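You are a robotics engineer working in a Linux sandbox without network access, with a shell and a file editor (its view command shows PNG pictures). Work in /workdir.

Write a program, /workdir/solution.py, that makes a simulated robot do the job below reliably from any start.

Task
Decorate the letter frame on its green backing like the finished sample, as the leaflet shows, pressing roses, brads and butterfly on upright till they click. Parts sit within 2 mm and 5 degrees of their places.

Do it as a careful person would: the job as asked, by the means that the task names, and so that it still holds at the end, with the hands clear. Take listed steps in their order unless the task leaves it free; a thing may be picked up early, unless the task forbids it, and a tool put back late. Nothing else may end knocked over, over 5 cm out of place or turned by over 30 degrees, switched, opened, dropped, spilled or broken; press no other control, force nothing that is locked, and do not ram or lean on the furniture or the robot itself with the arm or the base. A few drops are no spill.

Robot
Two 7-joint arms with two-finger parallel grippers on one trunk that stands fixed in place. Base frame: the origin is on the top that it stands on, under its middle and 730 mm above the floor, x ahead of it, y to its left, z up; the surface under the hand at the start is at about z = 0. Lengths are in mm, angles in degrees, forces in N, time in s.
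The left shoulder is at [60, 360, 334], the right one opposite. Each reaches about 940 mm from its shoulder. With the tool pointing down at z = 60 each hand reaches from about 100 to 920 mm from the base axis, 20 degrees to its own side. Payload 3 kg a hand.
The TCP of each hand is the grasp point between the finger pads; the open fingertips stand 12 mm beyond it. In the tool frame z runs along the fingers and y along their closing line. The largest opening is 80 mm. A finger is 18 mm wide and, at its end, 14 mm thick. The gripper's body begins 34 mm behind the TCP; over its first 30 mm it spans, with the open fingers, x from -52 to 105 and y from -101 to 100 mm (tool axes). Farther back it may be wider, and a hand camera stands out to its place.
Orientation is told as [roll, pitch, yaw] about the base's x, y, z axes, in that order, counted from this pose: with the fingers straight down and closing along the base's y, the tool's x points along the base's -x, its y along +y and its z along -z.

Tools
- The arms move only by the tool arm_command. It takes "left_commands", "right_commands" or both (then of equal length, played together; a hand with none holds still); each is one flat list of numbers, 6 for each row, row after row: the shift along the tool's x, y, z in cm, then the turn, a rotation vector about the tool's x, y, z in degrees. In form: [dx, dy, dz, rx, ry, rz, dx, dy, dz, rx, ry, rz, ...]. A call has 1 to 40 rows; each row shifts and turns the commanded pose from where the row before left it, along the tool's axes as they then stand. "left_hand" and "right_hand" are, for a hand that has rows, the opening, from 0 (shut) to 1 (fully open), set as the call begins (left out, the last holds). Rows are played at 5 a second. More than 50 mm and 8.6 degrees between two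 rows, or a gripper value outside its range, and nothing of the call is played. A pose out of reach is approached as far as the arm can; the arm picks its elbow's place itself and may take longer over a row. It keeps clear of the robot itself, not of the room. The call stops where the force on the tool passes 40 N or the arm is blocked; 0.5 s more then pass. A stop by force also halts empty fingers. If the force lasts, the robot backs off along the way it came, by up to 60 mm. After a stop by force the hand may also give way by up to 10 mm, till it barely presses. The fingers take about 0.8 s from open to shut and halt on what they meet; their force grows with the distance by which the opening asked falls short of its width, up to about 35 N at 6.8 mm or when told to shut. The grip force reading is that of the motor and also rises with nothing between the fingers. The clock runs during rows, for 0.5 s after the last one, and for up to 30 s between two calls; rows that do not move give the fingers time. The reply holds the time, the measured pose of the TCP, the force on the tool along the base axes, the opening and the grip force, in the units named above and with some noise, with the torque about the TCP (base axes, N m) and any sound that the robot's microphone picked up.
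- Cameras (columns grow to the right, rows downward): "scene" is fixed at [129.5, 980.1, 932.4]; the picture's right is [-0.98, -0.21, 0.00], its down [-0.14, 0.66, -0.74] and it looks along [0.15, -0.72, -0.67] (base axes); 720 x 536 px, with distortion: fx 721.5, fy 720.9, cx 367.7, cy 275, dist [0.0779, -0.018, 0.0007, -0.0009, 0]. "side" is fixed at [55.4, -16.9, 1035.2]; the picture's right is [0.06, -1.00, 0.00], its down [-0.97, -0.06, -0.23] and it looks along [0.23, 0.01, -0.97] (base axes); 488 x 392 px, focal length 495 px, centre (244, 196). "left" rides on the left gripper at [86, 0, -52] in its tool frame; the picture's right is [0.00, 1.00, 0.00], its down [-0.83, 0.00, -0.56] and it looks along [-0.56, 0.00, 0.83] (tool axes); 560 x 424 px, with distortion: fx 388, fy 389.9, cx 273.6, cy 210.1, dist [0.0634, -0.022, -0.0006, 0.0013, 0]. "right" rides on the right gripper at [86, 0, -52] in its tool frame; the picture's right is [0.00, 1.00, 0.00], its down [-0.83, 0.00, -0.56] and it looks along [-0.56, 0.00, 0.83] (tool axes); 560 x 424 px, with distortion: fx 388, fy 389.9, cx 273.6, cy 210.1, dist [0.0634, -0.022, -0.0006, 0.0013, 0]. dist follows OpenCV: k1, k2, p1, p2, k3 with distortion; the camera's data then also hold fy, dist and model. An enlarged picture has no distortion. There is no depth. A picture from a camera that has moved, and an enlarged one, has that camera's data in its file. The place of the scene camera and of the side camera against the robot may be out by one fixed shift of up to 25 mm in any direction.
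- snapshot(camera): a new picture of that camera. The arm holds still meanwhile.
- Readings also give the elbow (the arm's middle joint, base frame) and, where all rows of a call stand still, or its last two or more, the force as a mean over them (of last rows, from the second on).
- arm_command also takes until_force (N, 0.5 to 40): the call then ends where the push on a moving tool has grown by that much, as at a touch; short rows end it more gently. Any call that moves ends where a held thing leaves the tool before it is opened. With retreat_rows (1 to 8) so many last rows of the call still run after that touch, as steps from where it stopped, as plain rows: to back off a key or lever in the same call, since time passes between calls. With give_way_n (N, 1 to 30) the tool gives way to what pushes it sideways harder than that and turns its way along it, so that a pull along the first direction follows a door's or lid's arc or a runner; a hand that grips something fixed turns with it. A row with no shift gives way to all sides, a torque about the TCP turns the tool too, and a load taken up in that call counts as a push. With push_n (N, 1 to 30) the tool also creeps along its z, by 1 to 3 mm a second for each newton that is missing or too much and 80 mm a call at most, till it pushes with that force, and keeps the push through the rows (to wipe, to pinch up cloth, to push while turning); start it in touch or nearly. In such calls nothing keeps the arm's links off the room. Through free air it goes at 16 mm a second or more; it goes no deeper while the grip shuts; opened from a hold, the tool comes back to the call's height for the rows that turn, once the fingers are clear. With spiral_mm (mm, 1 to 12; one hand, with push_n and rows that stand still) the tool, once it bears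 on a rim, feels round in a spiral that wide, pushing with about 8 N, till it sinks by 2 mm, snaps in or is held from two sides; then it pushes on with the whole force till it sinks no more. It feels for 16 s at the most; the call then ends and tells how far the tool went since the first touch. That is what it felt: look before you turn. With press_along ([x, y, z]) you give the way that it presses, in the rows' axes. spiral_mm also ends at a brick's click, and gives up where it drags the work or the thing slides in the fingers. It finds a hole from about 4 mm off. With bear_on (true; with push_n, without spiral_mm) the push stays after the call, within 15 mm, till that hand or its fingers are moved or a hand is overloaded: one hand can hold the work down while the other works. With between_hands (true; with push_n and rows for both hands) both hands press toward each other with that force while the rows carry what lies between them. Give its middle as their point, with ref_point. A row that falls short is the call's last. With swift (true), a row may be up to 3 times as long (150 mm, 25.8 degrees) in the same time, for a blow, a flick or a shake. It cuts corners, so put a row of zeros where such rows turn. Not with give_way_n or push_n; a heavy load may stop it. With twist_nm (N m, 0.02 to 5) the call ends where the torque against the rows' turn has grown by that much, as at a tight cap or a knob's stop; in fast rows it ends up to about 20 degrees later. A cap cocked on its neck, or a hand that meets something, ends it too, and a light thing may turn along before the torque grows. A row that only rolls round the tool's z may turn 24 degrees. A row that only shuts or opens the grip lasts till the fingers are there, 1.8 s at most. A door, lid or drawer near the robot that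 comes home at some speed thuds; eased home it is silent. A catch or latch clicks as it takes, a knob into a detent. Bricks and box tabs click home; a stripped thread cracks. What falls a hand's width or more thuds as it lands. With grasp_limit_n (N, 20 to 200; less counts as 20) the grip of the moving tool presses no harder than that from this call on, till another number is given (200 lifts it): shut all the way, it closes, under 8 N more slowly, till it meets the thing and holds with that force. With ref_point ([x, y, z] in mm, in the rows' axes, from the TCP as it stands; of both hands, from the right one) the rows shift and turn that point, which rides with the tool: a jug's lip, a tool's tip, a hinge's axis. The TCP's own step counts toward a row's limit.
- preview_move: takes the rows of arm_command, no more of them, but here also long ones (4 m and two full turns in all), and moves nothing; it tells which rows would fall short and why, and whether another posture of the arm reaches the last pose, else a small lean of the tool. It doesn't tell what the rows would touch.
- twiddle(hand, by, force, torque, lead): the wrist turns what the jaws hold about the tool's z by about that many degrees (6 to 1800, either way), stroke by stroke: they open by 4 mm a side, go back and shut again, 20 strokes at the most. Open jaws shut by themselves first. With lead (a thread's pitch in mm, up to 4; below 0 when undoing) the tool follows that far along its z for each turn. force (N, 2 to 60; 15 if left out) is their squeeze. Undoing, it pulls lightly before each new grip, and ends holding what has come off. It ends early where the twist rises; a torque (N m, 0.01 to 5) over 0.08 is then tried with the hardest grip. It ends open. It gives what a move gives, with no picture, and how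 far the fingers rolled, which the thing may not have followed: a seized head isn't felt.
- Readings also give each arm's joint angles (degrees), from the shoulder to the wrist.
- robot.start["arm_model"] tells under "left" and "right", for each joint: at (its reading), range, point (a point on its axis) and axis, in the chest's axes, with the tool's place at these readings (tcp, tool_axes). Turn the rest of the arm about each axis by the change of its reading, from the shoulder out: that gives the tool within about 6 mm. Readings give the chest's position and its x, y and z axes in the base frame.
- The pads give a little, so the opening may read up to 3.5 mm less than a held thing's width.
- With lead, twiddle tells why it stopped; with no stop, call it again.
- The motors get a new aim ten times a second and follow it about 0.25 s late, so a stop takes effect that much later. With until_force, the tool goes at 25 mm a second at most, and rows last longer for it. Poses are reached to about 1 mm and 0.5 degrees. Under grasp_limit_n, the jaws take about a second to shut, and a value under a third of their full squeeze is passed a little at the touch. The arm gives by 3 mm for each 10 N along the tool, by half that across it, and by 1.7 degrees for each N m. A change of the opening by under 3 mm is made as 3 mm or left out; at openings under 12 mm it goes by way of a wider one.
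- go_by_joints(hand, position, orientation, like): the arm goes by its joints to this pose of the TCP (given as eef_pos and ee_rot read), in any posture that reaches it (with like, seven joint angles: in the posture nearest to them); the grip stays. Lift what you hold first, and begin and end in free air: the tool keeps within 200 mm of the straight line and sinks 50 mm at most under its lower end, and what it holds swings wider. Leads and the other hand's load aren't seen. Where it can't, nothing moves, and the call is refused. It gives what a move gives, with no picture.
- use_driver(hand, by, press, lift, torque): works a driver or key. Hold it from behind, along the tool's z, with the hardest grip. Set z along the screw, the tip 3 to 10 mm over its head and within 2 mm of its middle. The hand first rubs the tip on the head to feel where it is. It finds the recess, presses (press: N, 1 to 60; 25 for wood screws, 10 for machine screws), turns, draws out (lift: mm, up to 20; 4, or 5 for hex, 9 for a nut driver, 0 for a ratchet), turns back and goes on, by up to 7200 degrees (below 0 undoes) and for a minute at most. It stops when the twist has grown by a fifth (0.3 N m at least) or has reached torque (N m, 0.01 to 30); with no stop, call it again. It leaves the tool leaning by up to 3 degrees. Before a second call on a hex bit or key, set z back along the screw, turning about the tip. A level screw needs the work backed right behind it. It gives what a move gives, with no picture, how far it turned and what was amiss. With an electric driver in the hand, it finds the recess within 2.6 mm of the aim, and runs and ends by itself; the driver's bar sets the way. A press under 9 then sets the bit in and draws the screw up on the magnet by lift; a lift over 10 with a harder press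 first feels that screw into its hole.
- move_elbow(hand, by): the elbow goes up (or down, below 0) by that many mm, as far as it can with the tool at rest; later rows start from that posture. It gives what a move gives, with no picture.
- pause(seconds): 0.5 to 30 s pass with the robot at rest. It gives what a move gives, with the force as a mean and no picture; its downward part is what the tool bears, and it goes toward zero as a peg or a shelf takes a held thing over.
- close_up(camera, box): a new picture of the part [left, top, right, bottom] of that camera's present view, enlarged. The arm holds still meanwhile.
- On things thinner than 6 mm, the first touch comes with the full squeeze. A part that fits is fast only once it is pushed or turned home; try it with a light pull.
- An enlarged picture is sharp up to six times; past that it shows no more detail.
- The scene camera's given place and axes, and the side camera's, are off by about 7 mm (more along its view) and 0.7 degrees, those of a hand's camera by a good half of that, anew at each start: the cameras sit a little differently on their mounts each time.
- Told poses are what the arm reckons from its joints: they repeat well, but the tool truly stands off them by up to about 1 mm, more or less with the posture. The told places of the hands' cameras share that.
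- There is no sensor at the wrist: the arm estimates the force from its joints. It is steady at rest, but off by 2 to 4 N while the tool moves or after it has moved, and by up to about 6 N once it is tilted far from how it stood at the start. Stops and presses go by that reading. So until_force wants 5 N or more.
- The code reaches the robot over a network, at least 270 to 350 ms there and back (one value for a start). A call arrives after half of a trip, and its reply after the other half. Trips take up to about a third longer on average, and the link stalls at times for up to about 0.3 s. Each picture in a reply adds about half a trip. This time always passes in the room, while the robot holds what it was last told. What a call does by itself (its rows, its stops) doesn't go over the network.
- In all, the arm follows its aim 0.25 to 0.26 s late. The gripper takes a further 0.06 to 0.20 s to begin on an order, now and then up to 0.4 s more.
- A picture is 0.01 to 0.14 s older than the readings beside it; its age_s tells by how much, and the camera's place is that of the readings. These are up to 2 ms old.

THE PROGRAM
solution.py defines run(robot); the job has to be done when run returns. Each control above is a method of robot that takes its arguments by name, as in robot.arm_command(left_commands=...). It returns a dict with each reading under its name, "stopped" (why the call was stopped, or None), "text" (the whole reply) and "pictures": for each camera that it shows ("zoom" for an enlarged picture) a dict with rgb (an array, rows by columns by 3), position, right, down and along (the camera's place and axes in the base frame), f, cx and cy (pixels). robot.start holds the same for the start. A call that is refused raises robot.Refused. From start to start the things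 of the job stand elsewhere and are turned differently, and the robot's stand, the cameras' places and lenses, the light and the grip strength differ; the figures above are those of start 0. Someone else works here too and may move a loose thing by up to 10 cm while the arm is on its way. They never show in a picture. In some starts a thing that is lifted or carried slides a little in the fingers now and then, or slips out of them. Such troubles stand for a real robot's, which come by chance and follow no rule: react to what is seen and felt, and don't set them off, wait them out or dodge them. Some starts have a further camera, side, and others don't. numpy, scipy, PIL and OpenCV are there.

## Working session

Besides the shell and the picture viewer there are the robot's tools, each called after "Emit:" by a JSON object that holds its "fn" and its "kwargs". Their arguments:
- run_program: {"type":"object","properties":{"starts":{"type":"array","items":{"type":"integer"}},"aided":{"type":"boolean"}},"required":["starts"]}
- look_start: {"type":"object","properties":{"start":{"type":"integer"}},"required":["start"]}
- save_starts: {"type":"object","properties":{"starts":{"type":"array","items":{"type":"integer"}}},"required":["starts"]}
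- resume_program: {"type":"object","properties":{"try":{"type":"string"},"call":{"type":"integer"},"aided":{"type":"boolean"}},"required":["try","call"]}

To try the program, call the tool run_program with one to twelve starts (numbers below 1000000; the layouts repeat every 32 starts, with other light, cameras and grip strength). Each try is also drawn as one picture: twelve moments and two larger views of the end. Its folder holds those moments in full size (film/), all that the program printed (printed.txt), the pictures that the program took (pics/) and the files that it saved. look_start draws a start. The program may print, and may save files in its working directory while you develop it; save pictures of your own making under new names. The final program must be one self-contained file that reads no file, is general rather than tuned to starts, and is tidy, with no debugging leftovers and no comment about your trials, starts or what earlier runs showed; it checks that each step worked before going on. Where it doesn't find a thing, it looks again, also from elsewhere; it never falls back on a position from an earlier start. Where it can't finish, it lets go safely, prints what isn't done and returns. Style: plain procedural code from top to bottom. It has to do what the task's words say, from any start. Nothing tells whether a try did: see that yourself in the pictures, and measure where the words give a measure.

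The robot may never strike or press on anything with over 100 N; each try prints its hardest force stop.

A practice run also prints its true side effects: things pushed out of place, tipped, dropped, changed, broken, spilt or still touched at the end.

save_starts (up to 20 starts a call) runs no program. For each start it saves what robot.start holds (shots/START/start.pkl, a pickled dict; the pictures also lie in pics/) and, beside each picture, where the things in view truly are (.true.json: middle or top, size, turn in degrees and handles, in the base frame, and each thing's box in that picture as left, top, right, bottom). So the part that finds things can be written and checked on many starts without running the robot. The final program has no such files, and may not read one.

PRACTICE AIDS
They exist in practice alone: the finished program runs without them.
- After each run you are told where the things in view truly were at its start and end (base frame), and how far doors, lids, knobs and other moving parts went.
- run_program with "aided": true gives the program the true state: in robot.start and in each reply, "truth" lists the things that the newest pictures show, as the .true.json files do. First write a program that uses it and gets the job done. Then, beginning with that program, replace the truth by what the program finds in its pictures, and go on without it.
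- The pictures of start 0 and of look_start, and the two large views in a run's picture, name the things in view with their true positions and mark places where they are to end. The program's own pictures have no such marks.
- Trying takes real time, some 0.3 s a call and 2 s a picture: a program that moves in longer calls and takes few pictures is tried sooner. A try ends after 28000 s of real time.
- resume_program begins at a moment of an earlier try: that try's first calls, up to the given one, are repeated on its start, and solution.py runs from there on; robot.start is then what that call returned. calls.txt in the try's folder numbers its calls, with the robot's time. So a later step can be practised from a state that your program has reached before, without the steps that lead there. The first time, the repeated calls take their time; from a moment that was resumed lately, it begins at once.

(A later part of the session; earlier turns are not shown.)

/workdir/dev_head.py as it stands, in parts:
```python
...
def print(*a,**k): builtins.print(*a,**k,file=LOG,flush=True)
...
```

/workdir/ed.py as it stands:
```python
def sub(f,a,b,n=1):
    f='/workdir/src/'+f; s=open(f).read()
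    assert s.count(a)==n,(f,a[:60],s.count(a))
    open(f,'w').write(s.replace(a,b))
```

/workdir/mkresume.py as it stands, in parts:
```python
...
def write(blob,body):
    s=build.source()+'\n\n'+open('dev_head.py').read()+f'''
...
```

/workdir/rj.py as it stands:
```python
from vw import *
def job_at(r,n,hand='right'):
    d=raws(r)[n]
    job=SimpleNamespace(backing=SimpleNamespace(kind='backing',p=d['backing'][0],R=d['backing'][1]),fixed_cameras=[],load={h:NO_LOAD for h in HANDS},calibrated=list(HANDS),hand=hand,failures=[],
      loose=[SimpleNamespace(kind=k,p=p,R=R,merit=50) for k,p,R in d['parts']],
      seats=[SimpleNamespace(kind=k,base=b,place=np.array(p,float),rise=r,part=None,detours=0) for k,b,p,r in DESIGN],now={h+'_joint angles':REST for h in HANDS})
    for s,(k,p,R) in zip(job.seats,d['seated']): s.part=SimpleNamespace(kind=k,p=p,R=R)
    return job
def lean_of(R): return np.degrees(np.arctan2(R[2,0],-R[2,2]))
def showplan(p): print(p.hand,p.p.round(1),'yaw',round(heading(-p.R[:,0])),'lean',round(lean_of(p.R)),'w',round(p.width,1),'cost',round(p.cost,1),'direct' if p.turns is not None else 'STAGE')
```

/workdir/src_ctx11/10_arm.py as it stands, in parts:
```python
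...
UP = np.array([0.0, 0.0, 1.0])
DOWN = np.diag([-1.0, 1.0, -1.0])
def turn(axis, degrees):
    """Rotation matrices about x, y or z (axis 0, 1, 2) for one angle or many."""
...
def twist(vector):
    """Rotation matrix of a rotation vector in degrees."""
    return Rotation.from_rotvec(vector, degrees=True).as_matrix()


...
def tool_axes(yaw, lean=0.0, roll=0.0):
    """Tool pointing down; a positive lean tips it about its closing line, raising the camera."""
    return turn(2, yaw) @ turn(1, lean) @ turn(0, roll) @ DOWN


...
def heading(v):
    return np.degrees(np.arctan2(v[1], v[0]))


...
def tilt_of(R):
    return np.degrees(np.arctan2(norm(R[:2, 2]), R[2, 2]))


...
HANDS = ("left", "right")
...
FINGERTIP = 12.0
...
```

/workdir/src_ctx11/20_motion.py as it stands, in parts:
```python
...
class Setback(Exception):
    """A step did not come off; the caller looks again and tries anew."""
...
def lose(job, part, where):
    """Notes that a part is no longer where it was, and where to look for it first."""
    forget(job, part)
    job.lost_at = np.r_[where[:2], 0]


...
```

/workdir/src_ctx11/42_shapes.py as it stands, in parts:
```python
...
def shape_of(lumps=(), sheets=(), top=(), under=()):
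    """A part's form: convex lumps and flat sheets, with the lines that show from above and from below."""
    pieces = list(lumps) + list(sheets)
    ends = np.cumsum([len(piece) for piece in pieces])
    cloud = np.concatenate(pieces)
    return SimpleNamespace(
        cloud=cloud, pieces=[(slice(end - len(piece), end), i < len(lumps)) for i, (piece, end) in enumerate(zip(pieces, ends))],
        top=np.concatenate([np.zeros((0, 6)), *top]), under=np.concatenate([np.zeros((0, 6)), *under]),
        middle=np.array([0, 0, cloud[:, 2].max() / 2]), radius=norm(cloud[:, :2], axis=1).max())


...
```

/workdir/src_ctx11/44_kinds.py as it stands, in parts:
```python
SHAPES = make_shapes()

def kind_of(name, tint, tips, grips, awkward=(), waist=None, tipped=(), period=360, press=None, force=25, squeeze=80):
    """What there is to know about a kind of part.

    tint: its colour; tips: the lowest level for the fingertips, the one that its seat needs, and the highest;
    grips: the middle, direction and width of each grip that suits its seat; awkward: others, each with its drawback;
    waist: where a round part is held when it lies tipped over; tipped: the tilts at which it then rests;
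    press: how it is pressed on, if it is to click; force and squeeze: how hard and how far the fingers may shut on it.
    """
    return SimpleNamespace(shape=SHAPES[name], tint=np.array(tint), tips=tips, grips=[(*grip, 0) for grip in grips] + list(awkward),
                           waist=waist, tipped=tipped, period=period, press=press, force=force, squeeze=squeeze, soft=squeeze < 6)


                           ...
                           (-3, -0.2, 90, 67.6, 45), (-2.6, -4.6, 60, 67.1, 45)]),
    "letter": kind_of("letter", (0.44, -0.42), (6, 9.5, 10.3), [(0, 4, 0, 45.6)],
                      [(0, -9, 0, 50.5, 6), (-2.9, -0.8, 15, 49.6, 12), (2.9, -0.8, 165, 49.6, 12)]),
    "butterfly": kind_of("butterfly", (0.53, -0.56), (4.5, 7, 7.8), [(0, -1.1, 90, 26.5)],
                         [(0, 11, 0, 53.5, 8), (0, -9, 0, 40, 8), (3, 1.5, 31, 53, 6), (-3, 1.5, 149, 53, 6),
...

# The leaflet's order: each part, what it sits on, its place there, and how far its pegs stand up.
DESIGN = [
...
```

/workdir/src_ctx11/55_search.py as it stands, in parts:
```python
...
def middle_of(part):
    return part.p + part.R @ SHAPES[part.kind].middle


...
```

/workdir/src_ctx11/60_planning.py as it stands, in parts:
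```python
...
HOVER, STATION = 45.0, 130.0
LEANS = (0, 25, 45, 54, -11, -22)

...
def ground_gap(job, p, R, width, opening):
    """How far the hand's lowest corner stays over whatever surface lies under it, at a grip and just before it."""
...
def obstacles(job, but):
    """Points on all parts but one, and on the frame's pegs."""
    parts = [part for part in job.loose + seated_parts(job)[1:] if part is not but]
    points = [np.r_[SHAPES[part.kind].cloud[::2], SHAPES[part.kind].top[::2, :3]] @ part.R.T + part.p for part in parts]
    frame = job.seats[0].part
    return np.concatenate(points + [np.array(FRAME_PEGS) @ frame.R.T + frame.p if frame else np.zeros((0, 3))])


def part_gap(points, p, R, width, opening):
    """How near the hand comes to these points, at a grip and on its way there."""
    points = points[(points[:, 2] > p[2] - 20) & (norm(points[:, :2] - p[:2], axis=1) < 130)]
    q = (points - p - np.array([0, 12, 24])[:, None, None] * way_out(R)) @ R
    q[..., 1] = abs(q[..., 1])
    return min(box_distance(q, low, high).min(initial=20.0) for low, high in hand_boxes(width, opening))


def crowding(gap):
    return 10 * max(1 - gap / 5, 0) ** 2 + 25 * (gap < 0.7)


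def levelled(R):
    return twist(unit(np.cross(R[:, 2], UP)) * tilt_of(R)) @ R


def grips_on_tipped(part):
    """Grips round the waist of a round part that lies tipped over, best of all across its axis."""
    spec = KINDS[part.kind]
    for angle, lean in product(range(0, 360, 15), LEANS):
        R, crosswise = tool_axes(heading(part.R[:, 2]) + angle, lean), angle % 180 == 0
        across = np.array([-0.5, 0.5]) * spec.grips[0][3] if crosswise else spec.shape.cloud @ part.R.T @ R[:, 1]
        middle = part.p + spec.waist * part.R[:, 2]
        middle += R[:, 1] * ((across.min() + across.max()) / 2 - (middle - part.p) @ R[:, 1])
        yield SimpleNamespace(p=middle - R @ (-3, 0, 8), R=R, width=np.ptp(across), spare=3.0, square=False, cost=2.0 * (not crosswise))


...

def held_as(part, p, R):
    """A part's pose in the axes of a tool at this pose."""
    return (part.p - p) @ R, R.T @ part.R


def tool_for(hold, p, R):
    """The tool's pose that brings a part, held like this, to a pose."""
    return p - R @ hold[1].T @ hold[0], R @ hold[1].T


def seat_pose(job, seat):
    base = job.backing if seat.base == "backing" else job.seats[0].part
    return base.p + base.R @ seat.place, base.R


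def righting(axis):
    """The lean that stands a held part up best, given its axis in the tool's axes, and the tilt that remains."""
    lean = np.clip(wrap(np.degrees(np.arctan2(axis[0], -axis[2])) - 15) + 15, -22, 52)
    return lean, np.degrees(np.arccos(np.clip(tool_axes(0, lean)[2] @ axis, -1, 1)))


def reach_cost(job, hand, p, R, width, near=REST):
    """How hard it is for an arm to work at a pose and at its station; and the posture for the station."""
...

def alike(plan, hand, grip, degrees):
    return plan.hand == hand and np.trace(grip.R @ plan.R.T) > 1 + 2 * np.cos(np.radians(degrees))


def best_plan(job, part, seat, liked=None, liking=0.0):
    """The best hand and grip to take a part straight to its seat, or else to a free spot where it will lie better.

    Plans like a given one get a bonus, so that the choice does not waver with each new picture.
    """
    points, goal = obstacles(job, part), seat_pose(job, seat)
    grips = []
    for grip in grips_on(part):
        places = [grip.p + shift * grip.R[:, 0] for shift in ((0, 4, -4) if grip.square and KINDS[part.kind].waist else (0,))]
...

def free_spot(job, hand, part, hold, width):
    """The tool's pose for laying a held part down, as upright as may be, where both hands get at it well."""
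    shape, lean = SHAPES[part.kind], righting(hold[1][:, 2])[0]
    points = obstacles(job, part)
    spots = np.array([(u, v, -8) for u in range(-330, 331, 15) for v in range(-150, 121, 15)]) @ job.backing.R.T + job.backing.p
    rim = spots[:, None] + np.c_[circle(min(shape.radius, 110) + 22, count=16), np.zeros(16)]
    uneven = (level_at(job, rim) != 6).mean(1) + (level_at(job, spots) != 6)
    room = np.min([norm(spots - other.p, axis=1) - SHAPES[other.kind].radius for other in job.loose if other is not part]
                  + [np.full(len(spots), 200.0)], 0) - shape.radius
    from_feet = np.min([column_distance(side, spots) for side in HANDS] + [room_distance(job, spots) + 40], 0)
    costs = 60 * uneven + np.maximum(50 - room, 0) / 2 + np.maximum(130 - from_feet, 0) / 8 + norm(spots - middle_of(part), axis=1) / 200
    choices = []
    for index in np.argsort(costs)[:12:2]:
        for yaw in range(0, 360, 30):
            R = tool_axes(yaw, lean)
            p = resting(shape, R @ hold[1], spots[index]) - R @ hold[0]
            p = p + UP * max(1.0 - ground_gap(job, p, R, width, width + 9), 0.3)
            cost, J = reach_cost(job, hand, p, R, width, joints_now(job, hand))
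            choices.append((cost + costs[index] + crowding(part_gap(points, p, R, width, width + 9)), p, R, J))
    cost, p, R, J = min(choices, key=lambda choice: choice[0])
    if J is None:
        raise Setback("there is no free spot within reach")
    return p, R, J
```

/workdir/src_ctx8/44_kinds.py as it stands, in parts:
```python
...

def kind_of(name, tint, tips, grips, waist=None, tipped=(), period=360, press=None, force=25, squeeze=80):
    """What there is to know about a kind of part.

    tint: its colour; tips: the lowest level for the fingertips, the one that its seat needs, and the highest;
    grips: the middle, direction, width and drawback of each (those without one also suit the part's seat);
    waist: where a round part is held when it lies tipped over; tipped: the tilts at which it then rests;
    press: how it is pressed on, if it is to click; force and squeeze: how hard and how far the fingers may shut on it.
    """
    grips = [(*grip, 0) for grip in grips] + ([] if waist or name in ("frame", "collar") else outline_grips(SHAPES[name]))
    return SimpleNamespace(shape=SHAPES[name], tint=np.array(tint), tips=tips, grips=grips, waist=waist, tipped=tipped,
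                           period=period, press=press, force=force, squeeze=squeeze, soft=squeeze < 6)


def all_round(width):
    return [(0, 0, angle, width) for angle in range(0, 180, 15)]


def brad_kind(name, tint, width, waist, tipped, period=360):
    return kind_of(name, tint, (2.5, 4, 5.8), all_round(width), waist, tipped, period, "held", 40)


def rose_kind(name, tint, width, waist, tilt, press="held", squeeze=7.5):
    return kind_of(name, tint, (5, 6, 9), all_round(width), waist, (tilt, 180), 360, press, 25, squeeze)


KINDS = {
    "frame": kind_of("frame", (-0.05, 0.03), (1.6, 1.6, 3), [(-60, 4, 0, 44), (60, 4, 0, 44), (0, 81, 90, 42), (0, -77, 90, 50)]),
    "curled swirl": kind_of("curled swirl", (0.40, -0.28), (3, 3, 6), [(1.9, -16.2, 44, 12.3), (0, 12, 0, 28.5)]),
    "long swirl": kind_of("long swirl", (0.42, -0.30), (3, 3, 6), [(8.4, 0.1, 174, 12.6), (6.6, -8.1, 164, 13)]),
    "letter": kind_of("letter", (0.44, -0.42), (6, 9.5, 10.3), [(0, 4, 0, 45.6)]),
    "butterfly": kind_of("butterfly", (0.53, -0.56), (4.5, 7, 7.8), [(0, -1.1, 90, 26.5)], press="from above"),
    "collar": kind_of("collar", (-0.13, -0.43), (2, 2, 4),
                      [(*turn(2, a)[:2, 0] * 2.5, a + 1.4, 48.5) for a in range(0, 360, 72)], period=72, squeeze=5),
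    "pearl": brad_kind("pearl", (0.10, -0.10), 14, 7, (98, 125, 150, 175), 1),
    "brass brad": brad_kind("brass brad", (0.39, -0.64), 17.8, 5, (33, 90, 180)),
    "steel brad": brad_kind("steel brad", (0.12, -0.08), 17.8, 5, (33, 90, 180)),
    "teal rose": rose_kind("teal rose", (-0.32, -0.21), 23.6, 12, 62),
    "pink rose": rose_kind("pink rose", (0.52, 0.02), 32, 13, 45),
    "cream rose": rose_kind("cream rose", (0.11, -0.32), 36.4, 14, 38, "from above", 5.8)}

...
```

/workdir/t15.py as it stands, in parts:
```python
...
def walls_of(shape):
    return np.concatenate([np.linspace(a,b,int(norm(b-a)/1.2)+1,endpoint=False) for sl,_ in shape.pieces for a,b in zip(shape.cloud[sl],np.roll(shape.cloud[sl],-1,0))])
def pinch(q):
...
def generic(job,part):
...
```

```bash
cd /workdir && cat > t16.py <<'E'
from t15 import *
job=job_at('032_start143',58); part=[p for p in job.loose if p.kind=='curled swirl'][0]
part.p=np.array([170.9,-282.3,5.1]); part.R=twist([0,-.9,.3])@part.R
pts=walls_of(SHAPES[part.kind])@part.R.T+part.p
print(pts[:,2].min(),job.backing.p,heading(job.backing.R[:,0]),(job.backing.p+job.backing.R@(0,-180,0)))
G=list(generic(job,part))
best={}
for g in G:
    c=min((reach_cost(job,h,g.p,g.R,g.width)[0],h) for h in HANDS)
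    k=(g.yaw,g.lean)
    g.c=c
    if g.lean>=45 and (k not in best or c[0]+10*max(4-g.bite,0)<best[k].c[0]+10*max(4-best[k].bite,0)): best[k]=g
for k,g in sorted(best.items()):
    if g.yaw<110 or g.yaw>320: print(g.c[1],round(g.c[0],1),g.p.round(1),'yaw',g.yaw,'lean',g.lean,'roll',g.roll,'w %.1f bite %.1f skew %.2f gap %.1f own %.1f'%(g.width,g.bite,g.skew,g.gap,g.own),'design',((g.p+g.R@(-9*np.sign(g.lean),0,12)-part.p)@part.R).round(1),round(heading(part.R.T@g.R[:,1])))
import matplotlib
E
OMP_NUM_THREADS=1 python3 t16.py
```

```text
0.9567455705124068 [ 350.03 -205.38   13.98] -90.37922014807809 [ 170.03 -204.18   13.98]
left 66.8 [ 165.1 -284.7   21.3] yaw 0 lean 45 roll 0 w 52.7 bite 1.4 skew 0.11 gap 2.0 own 2.0 design [6.9 0.9 4.6] -99
left 16.9 [ 164.8 -281.9   21.2] yaw 15 lean 45 roll -7 w 56.7 bite 1.2 skew 0.11 gap 0.7 own 2.0 design [6.7 0.5 4.5] -83
left 63.0 [ 163.4 -280.8   22.4] yaw 30 lean 45 roll -7 w 58.7 bite 2.3 skew 0.03 gap 1.8 own 2.0 design [ 6.7 -0.5  5.8] -69
left 21.0 [ 161.7 -281.8   22.2] yaw 30 lean 49 roll -7 w 58.7 bite 2.1 skew 0.02 gap 1.8 own 2.0 design [9.3 0.5 6.9] -69
left 54.9 [ 166.1 -276.7   22.1] yaw 45 lean 45 roll -7 w 57.1 bite 1.3 skew 0.13 gap 1.7 own 2.0 design [ 3.2 -3.7  3.9] -55
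left 44.0 [ 172.1 -294.1   25.5] yaw 45 lean 49 roll -7 w 24.9 bite 1.4 skew 0.11 gap 3.1 own 2.0 design [-0.2 15.   6.5] -55
left 58.3 [ 171.6 -295.6   22.8] yaw 60 lean 45 roll 0 w 25.7 bite 1.4 skew 0.23 gap 2.0 own 2.0 design [ 1.6 14.7  4.1] -43
right 9.8 [ 172.1 -294.7   22.6] yaw 60 lean 49 roll 0 w 25.7 bite 1.5 skew 0.23 gap 2.0 own 2.0 design [ 1.6 14.7  4.1] -43
right 55.7 [ 171.5 -293.5   22.8] yaw 75 lean 45 roll 0 w 26.0 bite 1.2 skew 0.21 gap 2.0 own 2.0 design [ 1.  13.   3.7] -28
right 42.1 [ 171.5 -289.4   20.2] yaw 75 lean 49 roll -7 w 26.7 bite 1.5 skew 0.15 gap 1.3 own 2.0 design [ 0.1 10.7  0.9] -26
left inf [ 169.3 -301.5   20. ] yaw 90 lean 45 roll -7 w 27.6 bite 2.3 skew 0.16 gap 0.9 own 2.0 design [ 3.2 21.   1.9] -11
left inf [ 169.3 -300.5   19.8] yaw 90 lean 49 roll -7 w 27.6 bite 2.6 skew 0.16 gap 0.9 own 2.0 design [ 3.2 21.   1.9] -11
left inf [ 169.  -296.2   22.4] yaw 90 lean 54 roll -7 w 27.6 bite 1.2 skew 0.13 gap 0.6 own 2.0 design [ 1.8 17.9  4.4] -11
left inf [ 170.2 -298.7   19.6] yaw 105 lean 45 roll -7 w 29.2 bite 3.6 skew 0.20 gap 0.6 own 2.0 design [ 1.6 18.   0.6] 5
left inf [ 170.5 -300.7   20.9] yaw 105 lean 49 roll -7 w 29.0 bite 1.2 skew 0.25 gap 2.1 own 2.0 design [ 1. 21.  2.] 5
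left inf [ 170.3 -299.4   20.5] yaw 105 lean 54 roll -7 w 29.1 bite 2.0 skew 0.24 gap 0.8 own 2.0 design [ 0.9 21.   2. ] 5
left inf [ 160.7 -265.3   22.8] yaw 330 lean 45 roll 0 w 12.4 bite 2.0 skew 0.11 gap 2.0 own 2.0 design [  6.7 -20.    5.8] -128
left inf [ 161.6 -265.9   22.6] yaw 330 lean 49 roll 0 w 12.5 bite 1.8 skew 0.10 gap 1.3 own 2.0 design [  6.7 -19.9   5.9] -128Traceback (most recent call last):
  File "/workdir/t16.py", line 15, in <module>
    import matplotlib
ModuleNotFoundError: No module named 'matplotlib'
```

```bash
cd /workdir && cat > t16.py <<'E'
from t15 import *
job=job_at('032_start143',58); part=[p for p in job.loose if p.kind=='curled swirl'][0]
part.p=np.array([170.9,-282.3,4.6]); part.R=twist([0,-.9,.3])@part.R
pts=walls_of(SHAPES[part.kind])@part.R.T+part.p
floor=np.r_[middle_of(part)[:2],0]
S=np.arange(-20,20,1.5); H=np.arange(.5,10,.5)
M=float(sys.argv[1])
out=[]
for yaw,lean,roll in product(range(0,95,5),(45,47,49,52),(0,-3.5,-7,-10)):
    R=turn(2,yaw)@turn(0,roll)@turn(1,lean)@DOWN
    P_=(floor+S[:,None,None]*turn(2,yaw)[:,0]+H[:,None]*UP-R@(-9*np.sign(lean),0,FINGERTIP)).reshape(-1,3)
    mid,w,bite,skew=pinch((pts@R).astype(np.float32)-(P_@R).astype(np.float32)[:,None])
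    ks=np.flatnonzero((bite>1.5)&(skew<.3)&(w>8)&(w<68))
    for k in ks[np.argsort(-bite[ks])]:
        p=P_[k]+mid[k]*R[:,1]
        g=ground_gap(job,p,R,w[k],w[k]+M)
        if g>0.5:
            c=min((reach_cost(job,h,p,R,w[k]+M-9)[0],h) for h in HANDS)
            if c[0]<30:
                out.append((bite[k],f'{c[1]} {c[0]:.1f} {p.round(1)} yaw {yaw} lean {lean} roll {roll} w {w[k]:.1f} bite {bite[k]:.1f} skew {skew[k]:.2f} gap {g:.1f}'));break
for b,s in sorted(out)[::-1][:25]: print(s)
E
OMP_NUM_THREADS=1 python3 t16.py 9 > /tmp/a & OMP_NUM_THREADS=1 python3 t16.py 6 > /tmp/b; wait; cat /tmp/a; echo; cat /tmp/b
```

```text
left 24.2 [ 165.4 -279.2   21.3] yaw 35 lean 47 roll -7 w 58.6 bite 2.9 skew 0.04 gap 0.8
left 5.7 [ 171.3 -295.9   21.1] yaw 50 lean 52 roll -3.5 w 25.5 bite 2.8 skew 0.12 gap 0.5
left 11.7 [ 171.6 -294.3   22.3] yaw 50 lean 52 roll -7 w 25.5 bite 2.8 skew 0.15 gap 0.7
right 24.5 [ 170.9 -294.6   22.1] yaw 55 lean 52 roll -7 w 25.8 bite 2.5 skew 0.17 gap 0.6
right 25.5 [ 171.  -293.8   23.2] yaw 50 lean 52 roll -10 w 25.5 bite 2.5 skew 0.10 gap 0.9
left 17.9 [ 172.2 -295.7   21.7] yaw 50 lean 49 roll 0 w 25.3 bite 2.4 skew 0.18 gap 1.0
right 22.4 [ 171.6 -293.5   21.4] yaw 65 lean 52 roll -3.5 w 26.1 bite 2.4 skew 0.11 gap 0.8
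left 5.5 [ 165.7 -279.4   19.4] yaw 40 lean 49 roll -3.5 w 58.4 bite 2.4 skew 0.06 gap 0.6
left 5.8 [ 171.5 -295.    21.6] yaw 55 lean 52 roll -3.5 w 25.7 bite 2.4 skew 0.14 gap 1.0
right 29.1 [ 172.1 -293.6   20.7] yaw 60 lean 49 roll -3.5 w 26.0 bite 2.3 skew 0.17 gap 0.8
left 15.6 [ 163.4 -280.7   21.2] yaw 35 lean 49 roll -7 w 58.7 bite 2.3 skew 0.05 gap 0.8
left 26.1 [ 161.2 -282.1   21.2] yaw 30 lean 49 roll -7 w 58.7 bite 2.3 skew 0.02 gap 0.9
left 25.7 [ 166.4 -278.8   20. ] yaw 40 lean 47 roll -3.5 w 58.4 bite 2.2 skew 0.07 gap 1.1
right 26.1 [ 171.  -293.2   22.4] yaw 65 lean 52 roll -7 w 26.2 bite 2.2 skew 0.14 gap 0.8
right 10.4 [ 171.6 -294.2   21.5] yaw 60 lean 52 roll -3.5 w 26.0 bite 2.2 skew 0.18 gap 0.9
right 23.4 [ 172.  -292.8   20.6] yaw 65 lean 49 roll -3.5 w 26.1 bite 2.2 skew 0.14 gap 0.8
left 5.3 [ 166.2 -278.4   19.4] yaw 45 lean 49 roll -3.5 w 57.8 bite 2.1 skew 0.09 gap 0.5
left 4.8 [ 173.  -294.2   22. ] yaw 55 lean 52 roll 0 w 25.3 bite 2.1 skew 0.22 gap 1.5
right 25.2 [ 171.  -293.9   22.5] yaw 60 lean 52 roll -7 w 26.1 bite 2.0 skew 0.12 gap 0.9
left 28.2 [ 163.6 -279.2   23.4] yaw 35 lean 47 roll -10 w 58.4 bite 2.0 skew 0.01 gap 0.6
left 28.7 [ 172.7 -294.2   22.3] yaw 50 lean 49 roll -3.5 w 25.3 bite 2.0 skew 0.12 gap 2.1
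left 4.8 [ 171.7 -296.3   21.5] yaw 50 lean 52 roll 0 w 25.3 bite 2.0 skew 0.18 gap 1.0
left 5.1 [ 164.  -278.9   23.3] yaw 35 lean 49 roll -10 w 58.4 bite 1.9 skew 0.01 gap 0.6
left 7.4 [ 172.4 -294.8   21.7] yaw 55 lean 49 roll 0 w 25.5 bite 1.9 skew 0.20 gap 1.0
left 23.4 [ 172.8 -293.2   21.8] yaw 55 lean 49 roll -3.5 w 25.4 bite 1.9 skew 0.16 gap 1.9

left 24.2 [ 165.4 -279.2   21.3] yaw 35 lean 47 roll -7 w 58.6 bite 2.9 skew 0.04 gap 1.0
left 5.7 [ 171.3 -295.9   21.1] yaw 50 lean 52 roll -3.5 w 25.5 bite 2.8 skew 0.12 gap 0.5
left 11.7 [ 171.6 -294.3   22.3] yaw 50 lean 52 roll -7 w 25.5 bite 2.8 skew 0.15 gap 0.7
left 26.2 [ 161.3 -282.2   20.7] yaw 30 lean 49 roll -7 w 58.7 bite 2.6 skew 0.02 gap 0.5
right 24.5 [ 170.9 -294.6   22.1] yaw 55 lean 52 roll -7 w 25.8 bite 2.5 skew 0.17 gap 0.6
right 25.5 [ 171.  -293.8   23.2] yaw 50 lean 52 roll -10 w 25.5 bite 2.5 skew 0.10 gap 0.9
left 17.9 [ 172.2 -295.7   21.7] yaw 50 lean 49 roll 0 w 25.3 bite 2.4 skew 0.18 gap 1.0
right 16.8 [ 171.6 -293.5   21.4] yaw 65 lean 52 roll -3.5 w 26.1 bite 2.4 skew 0.11 gap 0.8
left 5.5 [ 165.7 -279.4   19.4] yaw 40 lean 49 roll -3.5 w 58.4 bite 2.4 skew 0.06 gap 0.6
left 5.8 [ 171.5 -295.    21.6] yaw 55 lean 52 roll -3.5 w 25.7 bite 2.4 skew 0.14 gap 1.0
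right 29.1 [ 172.1 -293.6   20.7] yaw 60 lean 49 roll -3.5 w 26.0 bite 2.3 skew 0.17 gap 0.8
left 15.6 [ 163.4 -280.7   21.2] yaw 35 lean 49 roll -7 w 58.7 bite 2.3 skew 0.05 gap 1.0
left 25.7 [ 166.4 -278.8   20. ] yaw 40 lean 47 roll -3.5 w 58.4 bite 2.2 skew 0.07 gap 1.1
right 26.1 [ 171.  -293.2   22.4] yaw 65 lean 52 roll -7 w 26.2 bite 2.2 skew 0.14 gap 0.8
right 6.1 [ 171.6 -294.2   21.5] yaw 60 lean 52 roll -3.5 w 26.0 bite 2.2 skew 0.18 gap 0.9
left 22.5 [ 164.7 -280.2   20.8] yaw 30 lean 47 roll -7 w 58.7 bite 2.2 skew 0.04 gap 0.5
right 23.4 [ 172.  -292.8   20.6] yaw 65 lean 49 roll -3.5 w 26.1 bite 2.2 skew 0.14 gap 0.8
left 5.3 [ 166.2 -278.4   19.4] yaw 45 lean 49 roll -3.5 w 57.8 bite 2.1 skew 0.09 gap 0.5
left 4.7 [ 173.  -294.2   22. ] yaw 55 lean 52 roll 0 w 25.3 bite 2.1 skew 0.22 gap 1.5
right 25.2 [ 171.  -293.9   22.5] yaw 60 lean 52 roll -7 w 26.1 bite 2.0 skew 0.12 gap 0.9
left 28.2 [ 163.6 -279.2   23.4] yaw 35 lean 47 roll -10 w 58.4 bite 2.0 skew 0.01 gap 0.9
left 28.7 [ 172.7 -294.2   22.3] yaw 50 lean 49 roll -3.5 w 25.3 bite 2.0 skew 0.12 gap 2.1
right 29.4 [ 171.4 -292.8   21.4] yaw 70 lean 52 roll -3.5 w 26.2 bite 2.0 skew 0.23 gap 0.8
left 4.7 [ 171.7 -296.3   21.5] yaw 50 lean 52 roll 0 w 25.3 bite 2.0 skew 0.18 gap 1.0
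left 5.1 [ 164.  -278.9   23.3] yaw 35 lean 49 roll -10 w 58.4 bite 1.9 skew 0.01 gap 0.9
```

```bash
cd /workdir && cat ed.py && python3 - <<'E'
from ed import sub
sub('42_shapes.py','''    cloud = np.concatenate(pieces)
    return SimpleNamespace(
        cloud=cloud, pieces=''','''    cloud = np.concatenate(pieces)
    walls = [np.linspace(a, b, int(norm(b - a) / 1.5) + 1, endpoint=False) for piece in pieces for a, b in zip(piece, np.roll(piece, -1, 0))]
    return SimpleNamespace(
        cloud=cloud, walls=np.concatenate(walls), pieces=''')
s=open('src/44_kinds.py').read()
a=s.index('def kind_of'); b=s.index('# The leaflet')
s=s[:a]+'''def kind_of(name, tint, tips, grips, waist=None, tipped=(), period=360, press=None, force=25, squeeze=80):
    """What there is to know about a kind of part.

    tint: its colour; tips: the lowest level for the fingertips, the one that its seat needs, and the highest;
    grips: the middle, direction and width of each grip that suits its seat;
    waist: where a round part is held when it lies tipped over; tipped: the tilts at which it then rests;
    press: how it is pressed on, if it is to click; force and squeeze: how hard and how far the fingers may shut on it.
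    """
    return SimpleNamespace(shape=SHAPES[name], tint=np.array(tint), tips=tips, grips=grips, waist=waist, tipped=tipped, period=period,
                           press=press, force=force, squeeze=squeeze, soft=squeeze < 6, ornate=not waist and name != "frame")


def brad_kind(name, tint, width, waist, tipped, period=360, press="from above"):
    """A brad's rim has sixteen facets; it keeps its turn only when gripped across two of them."""
    grips = [(0, 0, angle, width) for angle in np.arange(11.25, 180, 22.5)]
    return kind_of(name, tint, (2.5, 4, 5.8), grips, waist, tipped, period, press, 40)


def rose_kind(name, tint, width, waist, tilt, press="held", squeeze=7.5):
    grips = [(0, 0, angle, width) for angle in range(0, 180, 15)]
    return kind_of(name, tint, (5, 6, 9), grips, waist, (tilt, 180), 360, press, 25, squeeze)


KINDS = {
    "frame": kind_of("frame", (-0.05, 0.03), (1.6, 1.6, 3), [(-60, 4, 0, 44), (60, 4, 0, 44), (0, 81, 90, 42), (0, -77, 90, 50)]),
    "curled swirl": kind_of("curled swirl", (0.40, -0.28), (3, 3, 6), [(1.9, -16.2, 44, 12.3), (0, 12, 0, 28.5)]),
    "long swirl": kind_of("long swirl", (0.42, -0.30), (3, 3, 6), [(8.4, 0.1, 174, 12.6), (6.6, -8.1, 164, 13)]),
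    "letter": kind_of("letter", (0.44, -0.42), (9.5, 9.5, 10.3), [(0, 4, 0, 45.6)]),
    "butterfly": kind_of("butterfly", (0.53, -0.56), (7, 7, 7.8), [(0, -1.1, 90, 26.5)], press="from above"),
    "collar": kind_of("collar", (-0.13, -0.43), (2, 2, 3),
                      [(*turn(2, a)[:2, 0] * 2.5, a + 1.4, 48.9) for a in range(0, 360, 72)], tipped=(28, 50), period=72, squeeze=0.9),
    "pearl": brad_kind("pearl", (0.10, -0.10), 14, 7, (98, 125, 150, 175), 1, "held"),
    "brass brad": brad_kind("brass brad", (0.39, -0.64), 17.6, 5, (33, 90, 180)),
    "steel brad": brad_kind("steel brad", (0.12, -0.08), 17.6, 5, (33, 90, 180)),
    "teal rose": rose_kind("teal rose", (-0.32, -0.21), 23.6, 12, 62),
    "pink rose": rose_kind("pink rose", (0.52, 0.02), 32, 13, 45),
    "cream rose": rose_kind("cream rose", (0.11, -0.32), 35.8, 14, 38, "from above", 2.8)}

'''+s[b:]
open('src/44_kinds.py','w').write(s)
E
grep -n "shape_of(" src/*.py | head -20; grep -h "^plan.*STAGE" runs/03[012]*/log.txt | awk '{k=$2; if($3=="swirl"||$3=="rose"||$3=="brad")k=k" "$3; print k}' | sort | uniq -c; grep -h "^plan collar.*STAGE" runs/03[012]*/log.txt | head -30
```

```text
def sub(f,a,b,n=1):
    f='/workdir/src/'+f; s=open(f).read()
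    assert s.count(a)==n,(f,a[:60],s.count(a))
    open(f,'w').write(s.replace(a,b))
src/42_shapes.py:31:def shape_of(lumps=(), sheets=(), top=(), under=()):
src/42_shapes.py:52:    return shape_of(lumps, top=[with_tangents(rim)[1:-1] for rim in rims], under=foot_lines(stem))
src/42_shapes.py:58:    return shape_of([body], top=lines, under=foot_lines(8.9))
src/42_shapes.py:63:    return shape_of([turned_solid([(4.8, 0), (4.8, 6)], *socket) for socket in sockets],
src/42_shapes.py:78:        "backing": shape_of([], at_heights(rectangle(179.7, 219.7), 0), [BACKING_LINES]),
src/42_shapes.py:79:        "frame": shape_of([], at_heights(border, 0, 8), [ring(border[:4], 7.5, 3), ring(border[5:9], 7.5, 2)] + holes),
src/42_shapes.py:82:        "letter": shape_of([turned_solid([(5, 0), (5, 6)], *foot) for foot in [(0, 36), (-19, -33), (19, -38)]],
src/42_shapes.py:85:        "butterfly": shape_of([np.concatenate(at_heights(wing, 5, 11.2)) for wing in wings] + [body, turned_solid([(8.2, 0), (8.2, 6)])],
src/42_shapes.py:87:        "collar": shape_of(leaves + [turned_solid([(8, 0), (8.9, 8)])], top=[ring(circle(8.9), 8), ring(circle(2.55), 8, 0.8)]),
src/42_shapes.py:88:        "pearl": shape_of([turned_solid(dome)], under=foot_lines(7)),
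src/55_search.py:58:    orange = shape_of([], at_heights(rectangle(76, 112, 0, 4), 0))
     46 brass brad
     38 butterfly
     27 collar
     16 cream rose
     22 curled swirl
     10 letter
     16 long swirl
    107 pearl
     56 pink rose
     77 steel brad
     52 teal rose
plan collar left [320.1,56.2,44.6] yaw 34 lean 26 w 48.9 cost 19.1 STAGE
plan collar left [320.5,55.1,45.5] yaw 39 lean 23 w 48.9 cost 13.7 STAGE
plan collar left [318.5,53.6,44.1] yaw 41 lean 3 w 48.9 cost 7.7 STAGE
plan collar left [320.0,55.1,46.4] yaw 40 lean 23 w 48.9 cost 18.7 STAGE
plan collar left [228.5,-384.6,23.7] yaw 42 lean 45 w 48.9 cost 19.0 STAGE
plan collar left [227.4,-383.1,23.6] yaw 39 lean 46 w 48.9 cost 13.8 STAGE
plan collar left [227.2,-383.5,23.4] yaw 39 lean 45 w 48.9 cost 7.8 STAGE
plan collar right [201.7,-344.2,22.9] yaw -7 lean 47 w 48.9 cost 23.9 STAGE
plan collar right [200.8,-344.0,23.0] yaw -7 lean 45 w 48.9 cost 18.8 STAGE
plan collar right [200.4,-344.0,21.7] yaw -7 lean 46 w 48.9 cost 13.2 STAGE
plan collar left [327.0,42.7,39.2] yaw -82 lean 45 w 48.9 cost 25.2 STAGE
plan collar left [326.9,42.6,40.1] yaw -82 lean 45 w 48.9 cost 18.8 STAGE
plan collar left [326.7,42.5,41.9] yaw -82 lean 45 w 48.9 cost 13.0 STAGE
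plan collar right [324.8,41.0,43.1] yaw 93 lean 24 w 48.9 cost 21.6 STAGE
plan collar right [324.7,42.3,42.3] yaw 94 lean 23 w 48.9 cost 14.9 STAGE
plan collar right [324.6,42.3,42.3] yaw 93 lean 24 w 48.9 cost 8.9 STAGE
plan collar left [387.7,-71.4,35.4] yaw -154 lean 28 w 48.9 cost 18.7 STAGE
plan collar right [405.7,-77.4,39.6] yaw 91 lean 18 w 48.9 cost 24.7 STAGE
plan collar right [399.3,-78.7,37.1] yaw -52 lean 25 w 48.9 cost 19.7 STAGE
plan collar right [400.0,-79.4,38.2] yaw -52 lean 25 w 48.9 cost -10.2 STAGE
plan collar right [399.9,-79.4,38.2] yaw -52 lean 26 w 48.9 cost -16.4 STAGE
plan collar left [427.7,-109.9,27.4] yaw -67 lean 19 w 48.9 cost 18.5 STAGE
plan collar left [427.5,-111.5,26.7] yaw -67 lean 20 w 48.9 cost 13.5 STAGE
plan collar left [428.2,-112.6,24.4] yaw -70 lean -4 w 48.9 cost 8.0 STAGE
plan collar right [201.5,-344.2,23.0] yaw -7 lean 47 w 48.9 cost 23.7 STAGE
plan collar right [200.4,-344.4,23.3] yaw -7 lean 46 w 48.9 cost 15.8 STAGE
plan collar right [200.3,-344.3,22.9] yaw -7 lean 46 w 48.9 cost 9.7 STAGE
```

```bash
cd /workdir && python3 - <<'E'
from ed import sub
sub('44_kinds.py','(9.5, 9.5, 10.3)','(6, 9.5, 10.3)')
sub('44_kinds.py','(7, 7, 7.8)','(4.5, 7, 7.8)')
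sub('44_kinds.py',', ornate=not waist and name != "frame")',')')
s=open('src/60_planning.py').read()
a=s.index('def grips_on_tipped'); b=s.index('def held_as')
s=s[:a]+'''def lift_for(job, p, R, width):
    """How far a grip has to be raised for the hand to stay off the ground."""
    return max(0.8 - ground_gap(job, p, R, width, width + 9), 0)


def raised(job, places, R, width, spare, cost, square=False):
    """A grip at the one of these places that has to be raised least; beyond so many spare mm it soon loses its hold."""
    lifts = [lift_for(job, p, R, width) for p in places]
    lift, index = min(lifts), np.argmin(lifts)
    cost += (index > 0) + lift / 2 + 20 * max(lift - spare, 0)
    return SimpleNamespace(p=places[index] + lift * UP, R=R, width=width, square=square, cost=cost)


def lowest_edge(R, lean):
    """From the tool's place to the middle of the fingertips' lowest edge."""
    return R @ (-9 * np.clip(lean / 35, -1, 1), 0, FINGERTIP)


def grips_on_tipped(job, part):
    """Grips round the waist of a round part that lies tipped over, best of all across its axis."""
    spec = KINDS[part.kind]
    for angle, lean in product(range(0, 360, 15), LEANS):
        R, crosswise = tool_axes(heading(part.R[:, 2]) + angle, lean), angle % 180 == 0
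        across = np.array([-0.5, 0.5]) * spec.grips[0][3] if crosswise else spec.shape.cloud @ part.R.T @ R[:, 1]
        middle = part.p + spec.waist * part.R[:, 2]
        middle += R[:, 1] * ((across.min() + across.max()) / 2 - (middle - part.p) @ R[:, 1])
        yield raised(job, [middle - R @ (-3, 0, 8)], R, np.ptp(across), 3.0, 2.0 * (not crosswise))


def usual_grips(job, part):
    """The grips that suit a kind of part, with the tool square to it or leaning, and tilted with it or level."""
    spec, flat = KINDS[part.kind], tilt_of(part.R) <= 13
    if spec.waist and not flat:
        yield from grips_on_tipped(job, part)
        if tilt_of(part.R) > 30:
            return
    for (u, v, angle, width), flip, lean in product(spec.grips, (-90, 90), LEANS):
        for axes in [part.R] if flat else [part.R, levelled(part.R)]:
            R, square = axes @ tool_axes(angle + flip, lean), lean == 0 and flat
            level = spec.tips[1] if square else spec.tips[0]
            low_side = width / 2 * abs(R[:, 1] @ part.R[:, 2])
            p = part.p + part.R @ (u, v, level) - lowest_edge(R, lean) - low_side * UP
            places = [p + shift * R[:, 0] for shift in ((0, 4, -4) if square and spec.waist else (0,))]
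            yield raised(job, places, R, width, spec.tips[2] - level, 3.0 * (axes is not part.R), square)


def pinch(points, places, R):
    """How the pads meet a part's points when they shut at each of these places.

    Gives the middle and the width along the closing line, how far inside the pads' rims they bear, and how far askew.
    """
    q = np.float32(points @ R) - np.float32(places @ R)[:, None]
    inside, rows = np.minimum(9 - abs(q[..., 0]), 11 - abs(q[..., 2] - 1)), np.arange(len(q))
    ends, bites, spots = [], [], []
    for side in (-1, 1):
        outward = np.where(inside > -1, side * q[..., 1], -99)
        ends.append(outward.max(1))
        bearing = inside - 10 * np.maximum(ends[-1][:, None] - outward - 0.6, 0)
        bites.append(bearing.max(1))
        spots.append(q[rows, bearing.argmax(1), ::2])
    width = ends[0] + ends[1]
    return (ends[1] - ends[0]) / 2, width, np.minimum(*bites), norm(spots[0] - spots[1], axis=1) / np.maximum(width, 1)


def grips_by_form(job, part):
    """Grips worked out from a flat part's outline, for when it lies so that the usual ones are hard to get."""
    shape = SHAPES[part.kind]
    points = shape.walls @ part.R.T + part.p
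    floor = np.r_[middle_of(part)[:2], points[:, 2].min() + 0.8]
    rolls = (0, -4, 4, -8, 8) if tilt_of(part.R) > 3 else (0,)
    for yaw, lean, roll in product(range(0, 360, 10), LEANS, rolls):
        R = turn(2, yaw) @ turn(0, roll) @ tool_axes(0, lean)
        places = floor + np.outer(np.arange(-shape.radius, shape.radius, 2), turn(2, yaw)[:, 0]) - lowest_edge(R, lean)
        middles, widths, bites, skews = pinch(points, places, R)
        for index in np.flatnonzero((bites > 2) & (skews < 0.3) & (widths > 8) & (widths < 68))[::1 if lean > 40 else 3]:
            p = places[index] + middles[index] * R[:, 1]
            p += UP * lift_for(job, p, R, widths[index])
            (middle,), (width,), (bite,), (skew,) = pinch(points, p[None], R)
            if bite > 1.2 and skew < 0.3 and abs(width - widths[index]) < 1.5:
                off_middle = norm(((middle_of(part) - p - lowest_edge(R, lean)) @ R)[::2]) * (0.6 if KINDS[part.kind].soft else 0.15)
                cost = 4 + 6 * max(4 - bite, 0) ** 1.5 + 20 * skew + off_middle + 10 * (part_gap(points, p, R, width + 4, width + 9) < 1)
                yield SimpleNamespace(p=p + middle * R[:, 1], R=R, width=float(width), square=False, cost=cost)


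'''+s[b:]
a=s.index('def best_plan'); b=s.index('def free_spot')
s=s[:a]+'''def cheapest_plan(job, part, seat, grips, liked=None, liking=0.0):
    """The best hand and grip to take a part straight to its seat, or else to a free spot where it will lie better.

    Plans like a given one get a bonus, so that the choice does not waver with each new picture.
    """
    spec, points, goal = KINDS[part.kind], obstacles(job, part), seat_pose(job, seat)
    plans = []
    for grip, hand in product([grip for grip in grips if grip.cost < 60], job.calibrated):
        hold = held_as(part, grip.p, grip.R)
        failures = sum(alike(failed, hand, grip, 12) and norm(failed.p - grip.p) < 12 for failed in job.failures)
        bonus = liking * alike(liked, hand, grip, 25) + 3 * alike(liked, hand, grip, 8) if liked else 0
        cost = grip.cost + (hand != job.hand) + 10 * failures - bonus
        tilt_left = righting(hold[1][:, 2])[1]
        detour = 18 + 6 * seat.detours + tilt_left / 3 + (25 + liking) * (tilt_left > 40 and tilt_of(part.R) < 115)
        plans.append(SimpleNamespace(**{**vars(grip), "cost": cost + detour}, hand=hand, turns=None))
        for spin in range(0, 360, max(spec.period, 30)) if grip.square else ():
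            p, R = tool_for(hold, goal[0], goal[1] @ turn(2, spin))
            plans.append(SimpleNamespace(**{**vars(grip), "cost": cost}, hand=hand, turns=turn(2, spin), goal=(p, R)))
    best = SimpleNamespace(cost=HOPELESS, turns=None)
    for plan in sorted(plans, key=cost_of):
        if plan.cost < best.cost:
            plan.cost += crowding(part_gap(points, plan.p, plan.R, plan.width, plan.width + 9))
        if plan.turns is not None and plan.cost < best.cost:
            plan.cost += crowding(part_gap(points, *plan.goal, plan.width, plan.width + 5))
        if plan.turns is not None and plan.cost < best.cost:
            plan.cost += reach_cost(job, plan.hand, *plan.goal, plan.width)[0]
        if plan.cost < best.cost:
            cost, plan.posture = reach_cost(job, plan.hand, plan.p, plan.R, plan.width)
            plan.cost += cost
            best = min(best, plan, key=cost_of)
    return best


def best_plan(job, part, seat, liked=None, liking=0.0):
    """The best plan with a usual grip or, if that is a poor one, with a grip by the part's form."""
    plans = [cheapest_plan(job, part, seat, usual_grips(job, part), liked, liking)]
    if not KINDS[part.kind].waist and part.kind != "frame" and plans[0].cost > 22 - liking:
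        plans.append(cheapest_plan(job, part, seat, grips_by_form(job, part), liked, liking))
    best = min(plans, key=cost_of)
    if best.cost >= HOPELESS:
        lose(job, part, part.p)
        raise Setback(f"there is no way to grip the {part.kind}")
    return best


'''+s[b:]
s=s.replace('LEANS = (0, 25, 45, 54, -11, -22)','LEANS = (0, 25, 45, 49, 52, 54, -11, -22)\nHOPELESS = 160.0')
s=s.replace('''def alike(plan''','''def cost_of(plan):
    return plan.cost


def alike(plan''')
open('src/60_planning.py','w').write(s)
E
cat > t17.py <<'E'
from rj import *
import time
def show(job,part,seat):
    t=time.time(); p=best_plan(job,part,seat); showplan(p)
    pts=SHAPES[part.kind].walls@part.R.T+part.p
    print('   roll %.1f'%np.degrees(np.arcsin(p.R[2,1])),'pinch',np.round(pinch(pts,p.p[None],p.R),2).ravel(),'gap %.1f'%ground_gap(job,p.p,p.R,p.width,p.width+9),'t %.1f'%(time.time()-t)); return p
if __name__=='__main__':
  job=job_at('032_start129',57); part=[p for p in job_at('032_start129',56).loose if p.kind=='curled swirl'][0]; job.loose=[p for p in job.loose if p.kind!='curled swirl']+[part]
  for z in (6.2,5.2,4.7):
    part.p[2]=z; show(job,part,job.seats[1])
  job=job_at('032_start143',58); part=[p for p in job.loose if p.kind=='curled swirl'][0]
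  show(job,part,job.seats[1])
  for z in (5.1,4.6,4.1):
    part.p=np.array([170.9,-282.3,z]); show(job,part,job.seats[1])
  job=job_at('032_start130',110); part=max([p for p in job.loose if p.kind=='collar'],key=lambda p:tilt_of(p.R)); show(job,part,job.seats[6])
E
OMP_NUM_THREADS=1 python3 t17.py
```

```text
right [ 165.2 -445.8   19.6] yaw -80 lean 52 w 27.0 cost 37.8 STAGE
   roll 8.0 pinch [-0.   27.03  3.93  0.13] gap 0.8 t 5.1
right [ 165.1 -443.8   19.6] yaw -80 lean 52 w 27.0 cost 40.4 STAGE
   roll 8.0 pinch [ 0.   27.03  3.73  0.21] gap 0.7 t 4.4
right [ 165.  -443.8   19.6] yaw -80 lean 52 w 27.0 cost 42.8 STAGE
   roll 8.0 pinch [-0.   27.03  3.34  0.21] gap 0.7 t 4.3
right [ 165.  -278.1   21.8] yaw 31 lean 49 w 57.9 cost 70.6 STAGE
   roll -8.0 pinch [ 0.   57.94  1.86  0.05] gap 0.7 t 5.7
right [ 165.5 -278.2   21.8] yaw 31 lean 49 w 58.2 cost 62.6 STAGE
   roll -8.0 pinch [ 0.   58.21  1.67  0.07] gap 0.7 t 7.8
right [ 165.4 -278.1   21.8] yaw 31 lean 49 w 58.1 cost 60.6 STAGE
   roll -8.0 pinch [ 0.   58.1   1.81  0.07] gap 0.7 t 7.1
right [ 165.4 -278.    21.8] yaw 31 lean 49 w 58.1 cost 74.9 STAGE
   roll -8.0 pinch [ 0.   58.1   1.48  0.06] gap 0.7 t 6.7
right [163.9 -82.7  19.3] yaw 47 lean 49 w 48.9 cost 25.0 STAGE
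   roll -5.0 pinch [-0.3  47.78  0.47  0.13] gap 0.8 t 2.5
```

```bash
cd /workdir && python3 - <<'E'
from ed import sub
sub('60_planning.py','''    floor = np.r_[middle_of(part)[:2], points[:, 2].min() + 0.8]
    rolls = (0, -4, 4, -8, 8) if tilt_of(part.R) > 3 else (0,)
    for yaw, lean, roll in product(range(0, 360, 10), LEANS, rolls):
        R = turn(2, yaw) @ turn(0, roll) @ tool_axes(0, lean)
        places = floor + np.outer(np.arange(-shape.radius, shape.radius, 2), turn(2, yaw)[:, 0]) - lowest_edge(R, lean)
''','''    floor = np.r_[middle_of(part)[:2], points[:, 2].min() + 0.8]
    rolls, heights = ((0, -4, 4, -8, 8), (0, 4)) if tilt_of(part.R) > 3 else ((0,), (0,))
    for yaw, lean, roll, height in product(range(0, 360, 10), LEANS, rolls, heights):
        R = turn(2, yaw) @ turn(0, roll) @ tool_axes(0, lean)
        places = floor + height * UP + np.outer(np.arange(-shape.radius, shape.radius, 2), turn(2, yaw)[:, 0]) - lowest_edge(R, lean)
''')
E
OMP_NUM_THREADS=1 python3 t17.py
```

```text
right [ 165.2 -445.8   19.6] yaw -80 lean 52 w 27.0 cost 37.8 STAGE
   roll 8.0 pinch [-0.   27.03  3.93  0.13] gap 0.8 t 8.7
right [ 165.1 -443.8   19.6] yaw -80 lean 52 w 27.0 cost 40.4 STAGE
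   roll 8.0 pinch [ 0.   27.03  3.73  0.21] gap 0.7 t 8.0
right [ 165.  -443.8   19.6] yaw -80 lean 52 w 27.0 cost 42.8 STAGE
   roll 8.0 pinch [-0.   27.03  3.34  0.21] gap 0.7 t 7.9
right [ 165.  -278.1   21.9] yaw 31 lean 49 w 57.9 cost 61.1 STAGE
   roll -8.0 pinch [ 0.   57.94  1.81  0.05] gap 0.7 t 10.2
right [ 165.5 -278.2   21.8] yaw 31 lean 49 w 58.2 cost 62.6 STAGE
   roll -8.0 pinch [ 0.   58.21  1.67  0.07] gap 0.7 t 14.2
right [ 165.4 -278.1   21.8] yaw 31 lean 49 w 58.1 cost 60.6 STAGE
   roll -8.0 pinch [ 0.   58.1   1.81  0.07] gap 0.7 t 13.0
right [ 165.4 -278.    21.9] yaw 31 lean 49 w 58.1 cost 65.5 STAGE
   roll -8.0 pinch [-0.   58.1   1.43  0.06] gap 0.7 t 12.5
right [163.9 -82.7  19.3] yaw 47 lean 49 w 48.9 cost 25.0 STAGE
   roll -5.0 pinch [-0.3  47.78  0.47  0.13] gap 0.8 t 3.4
```

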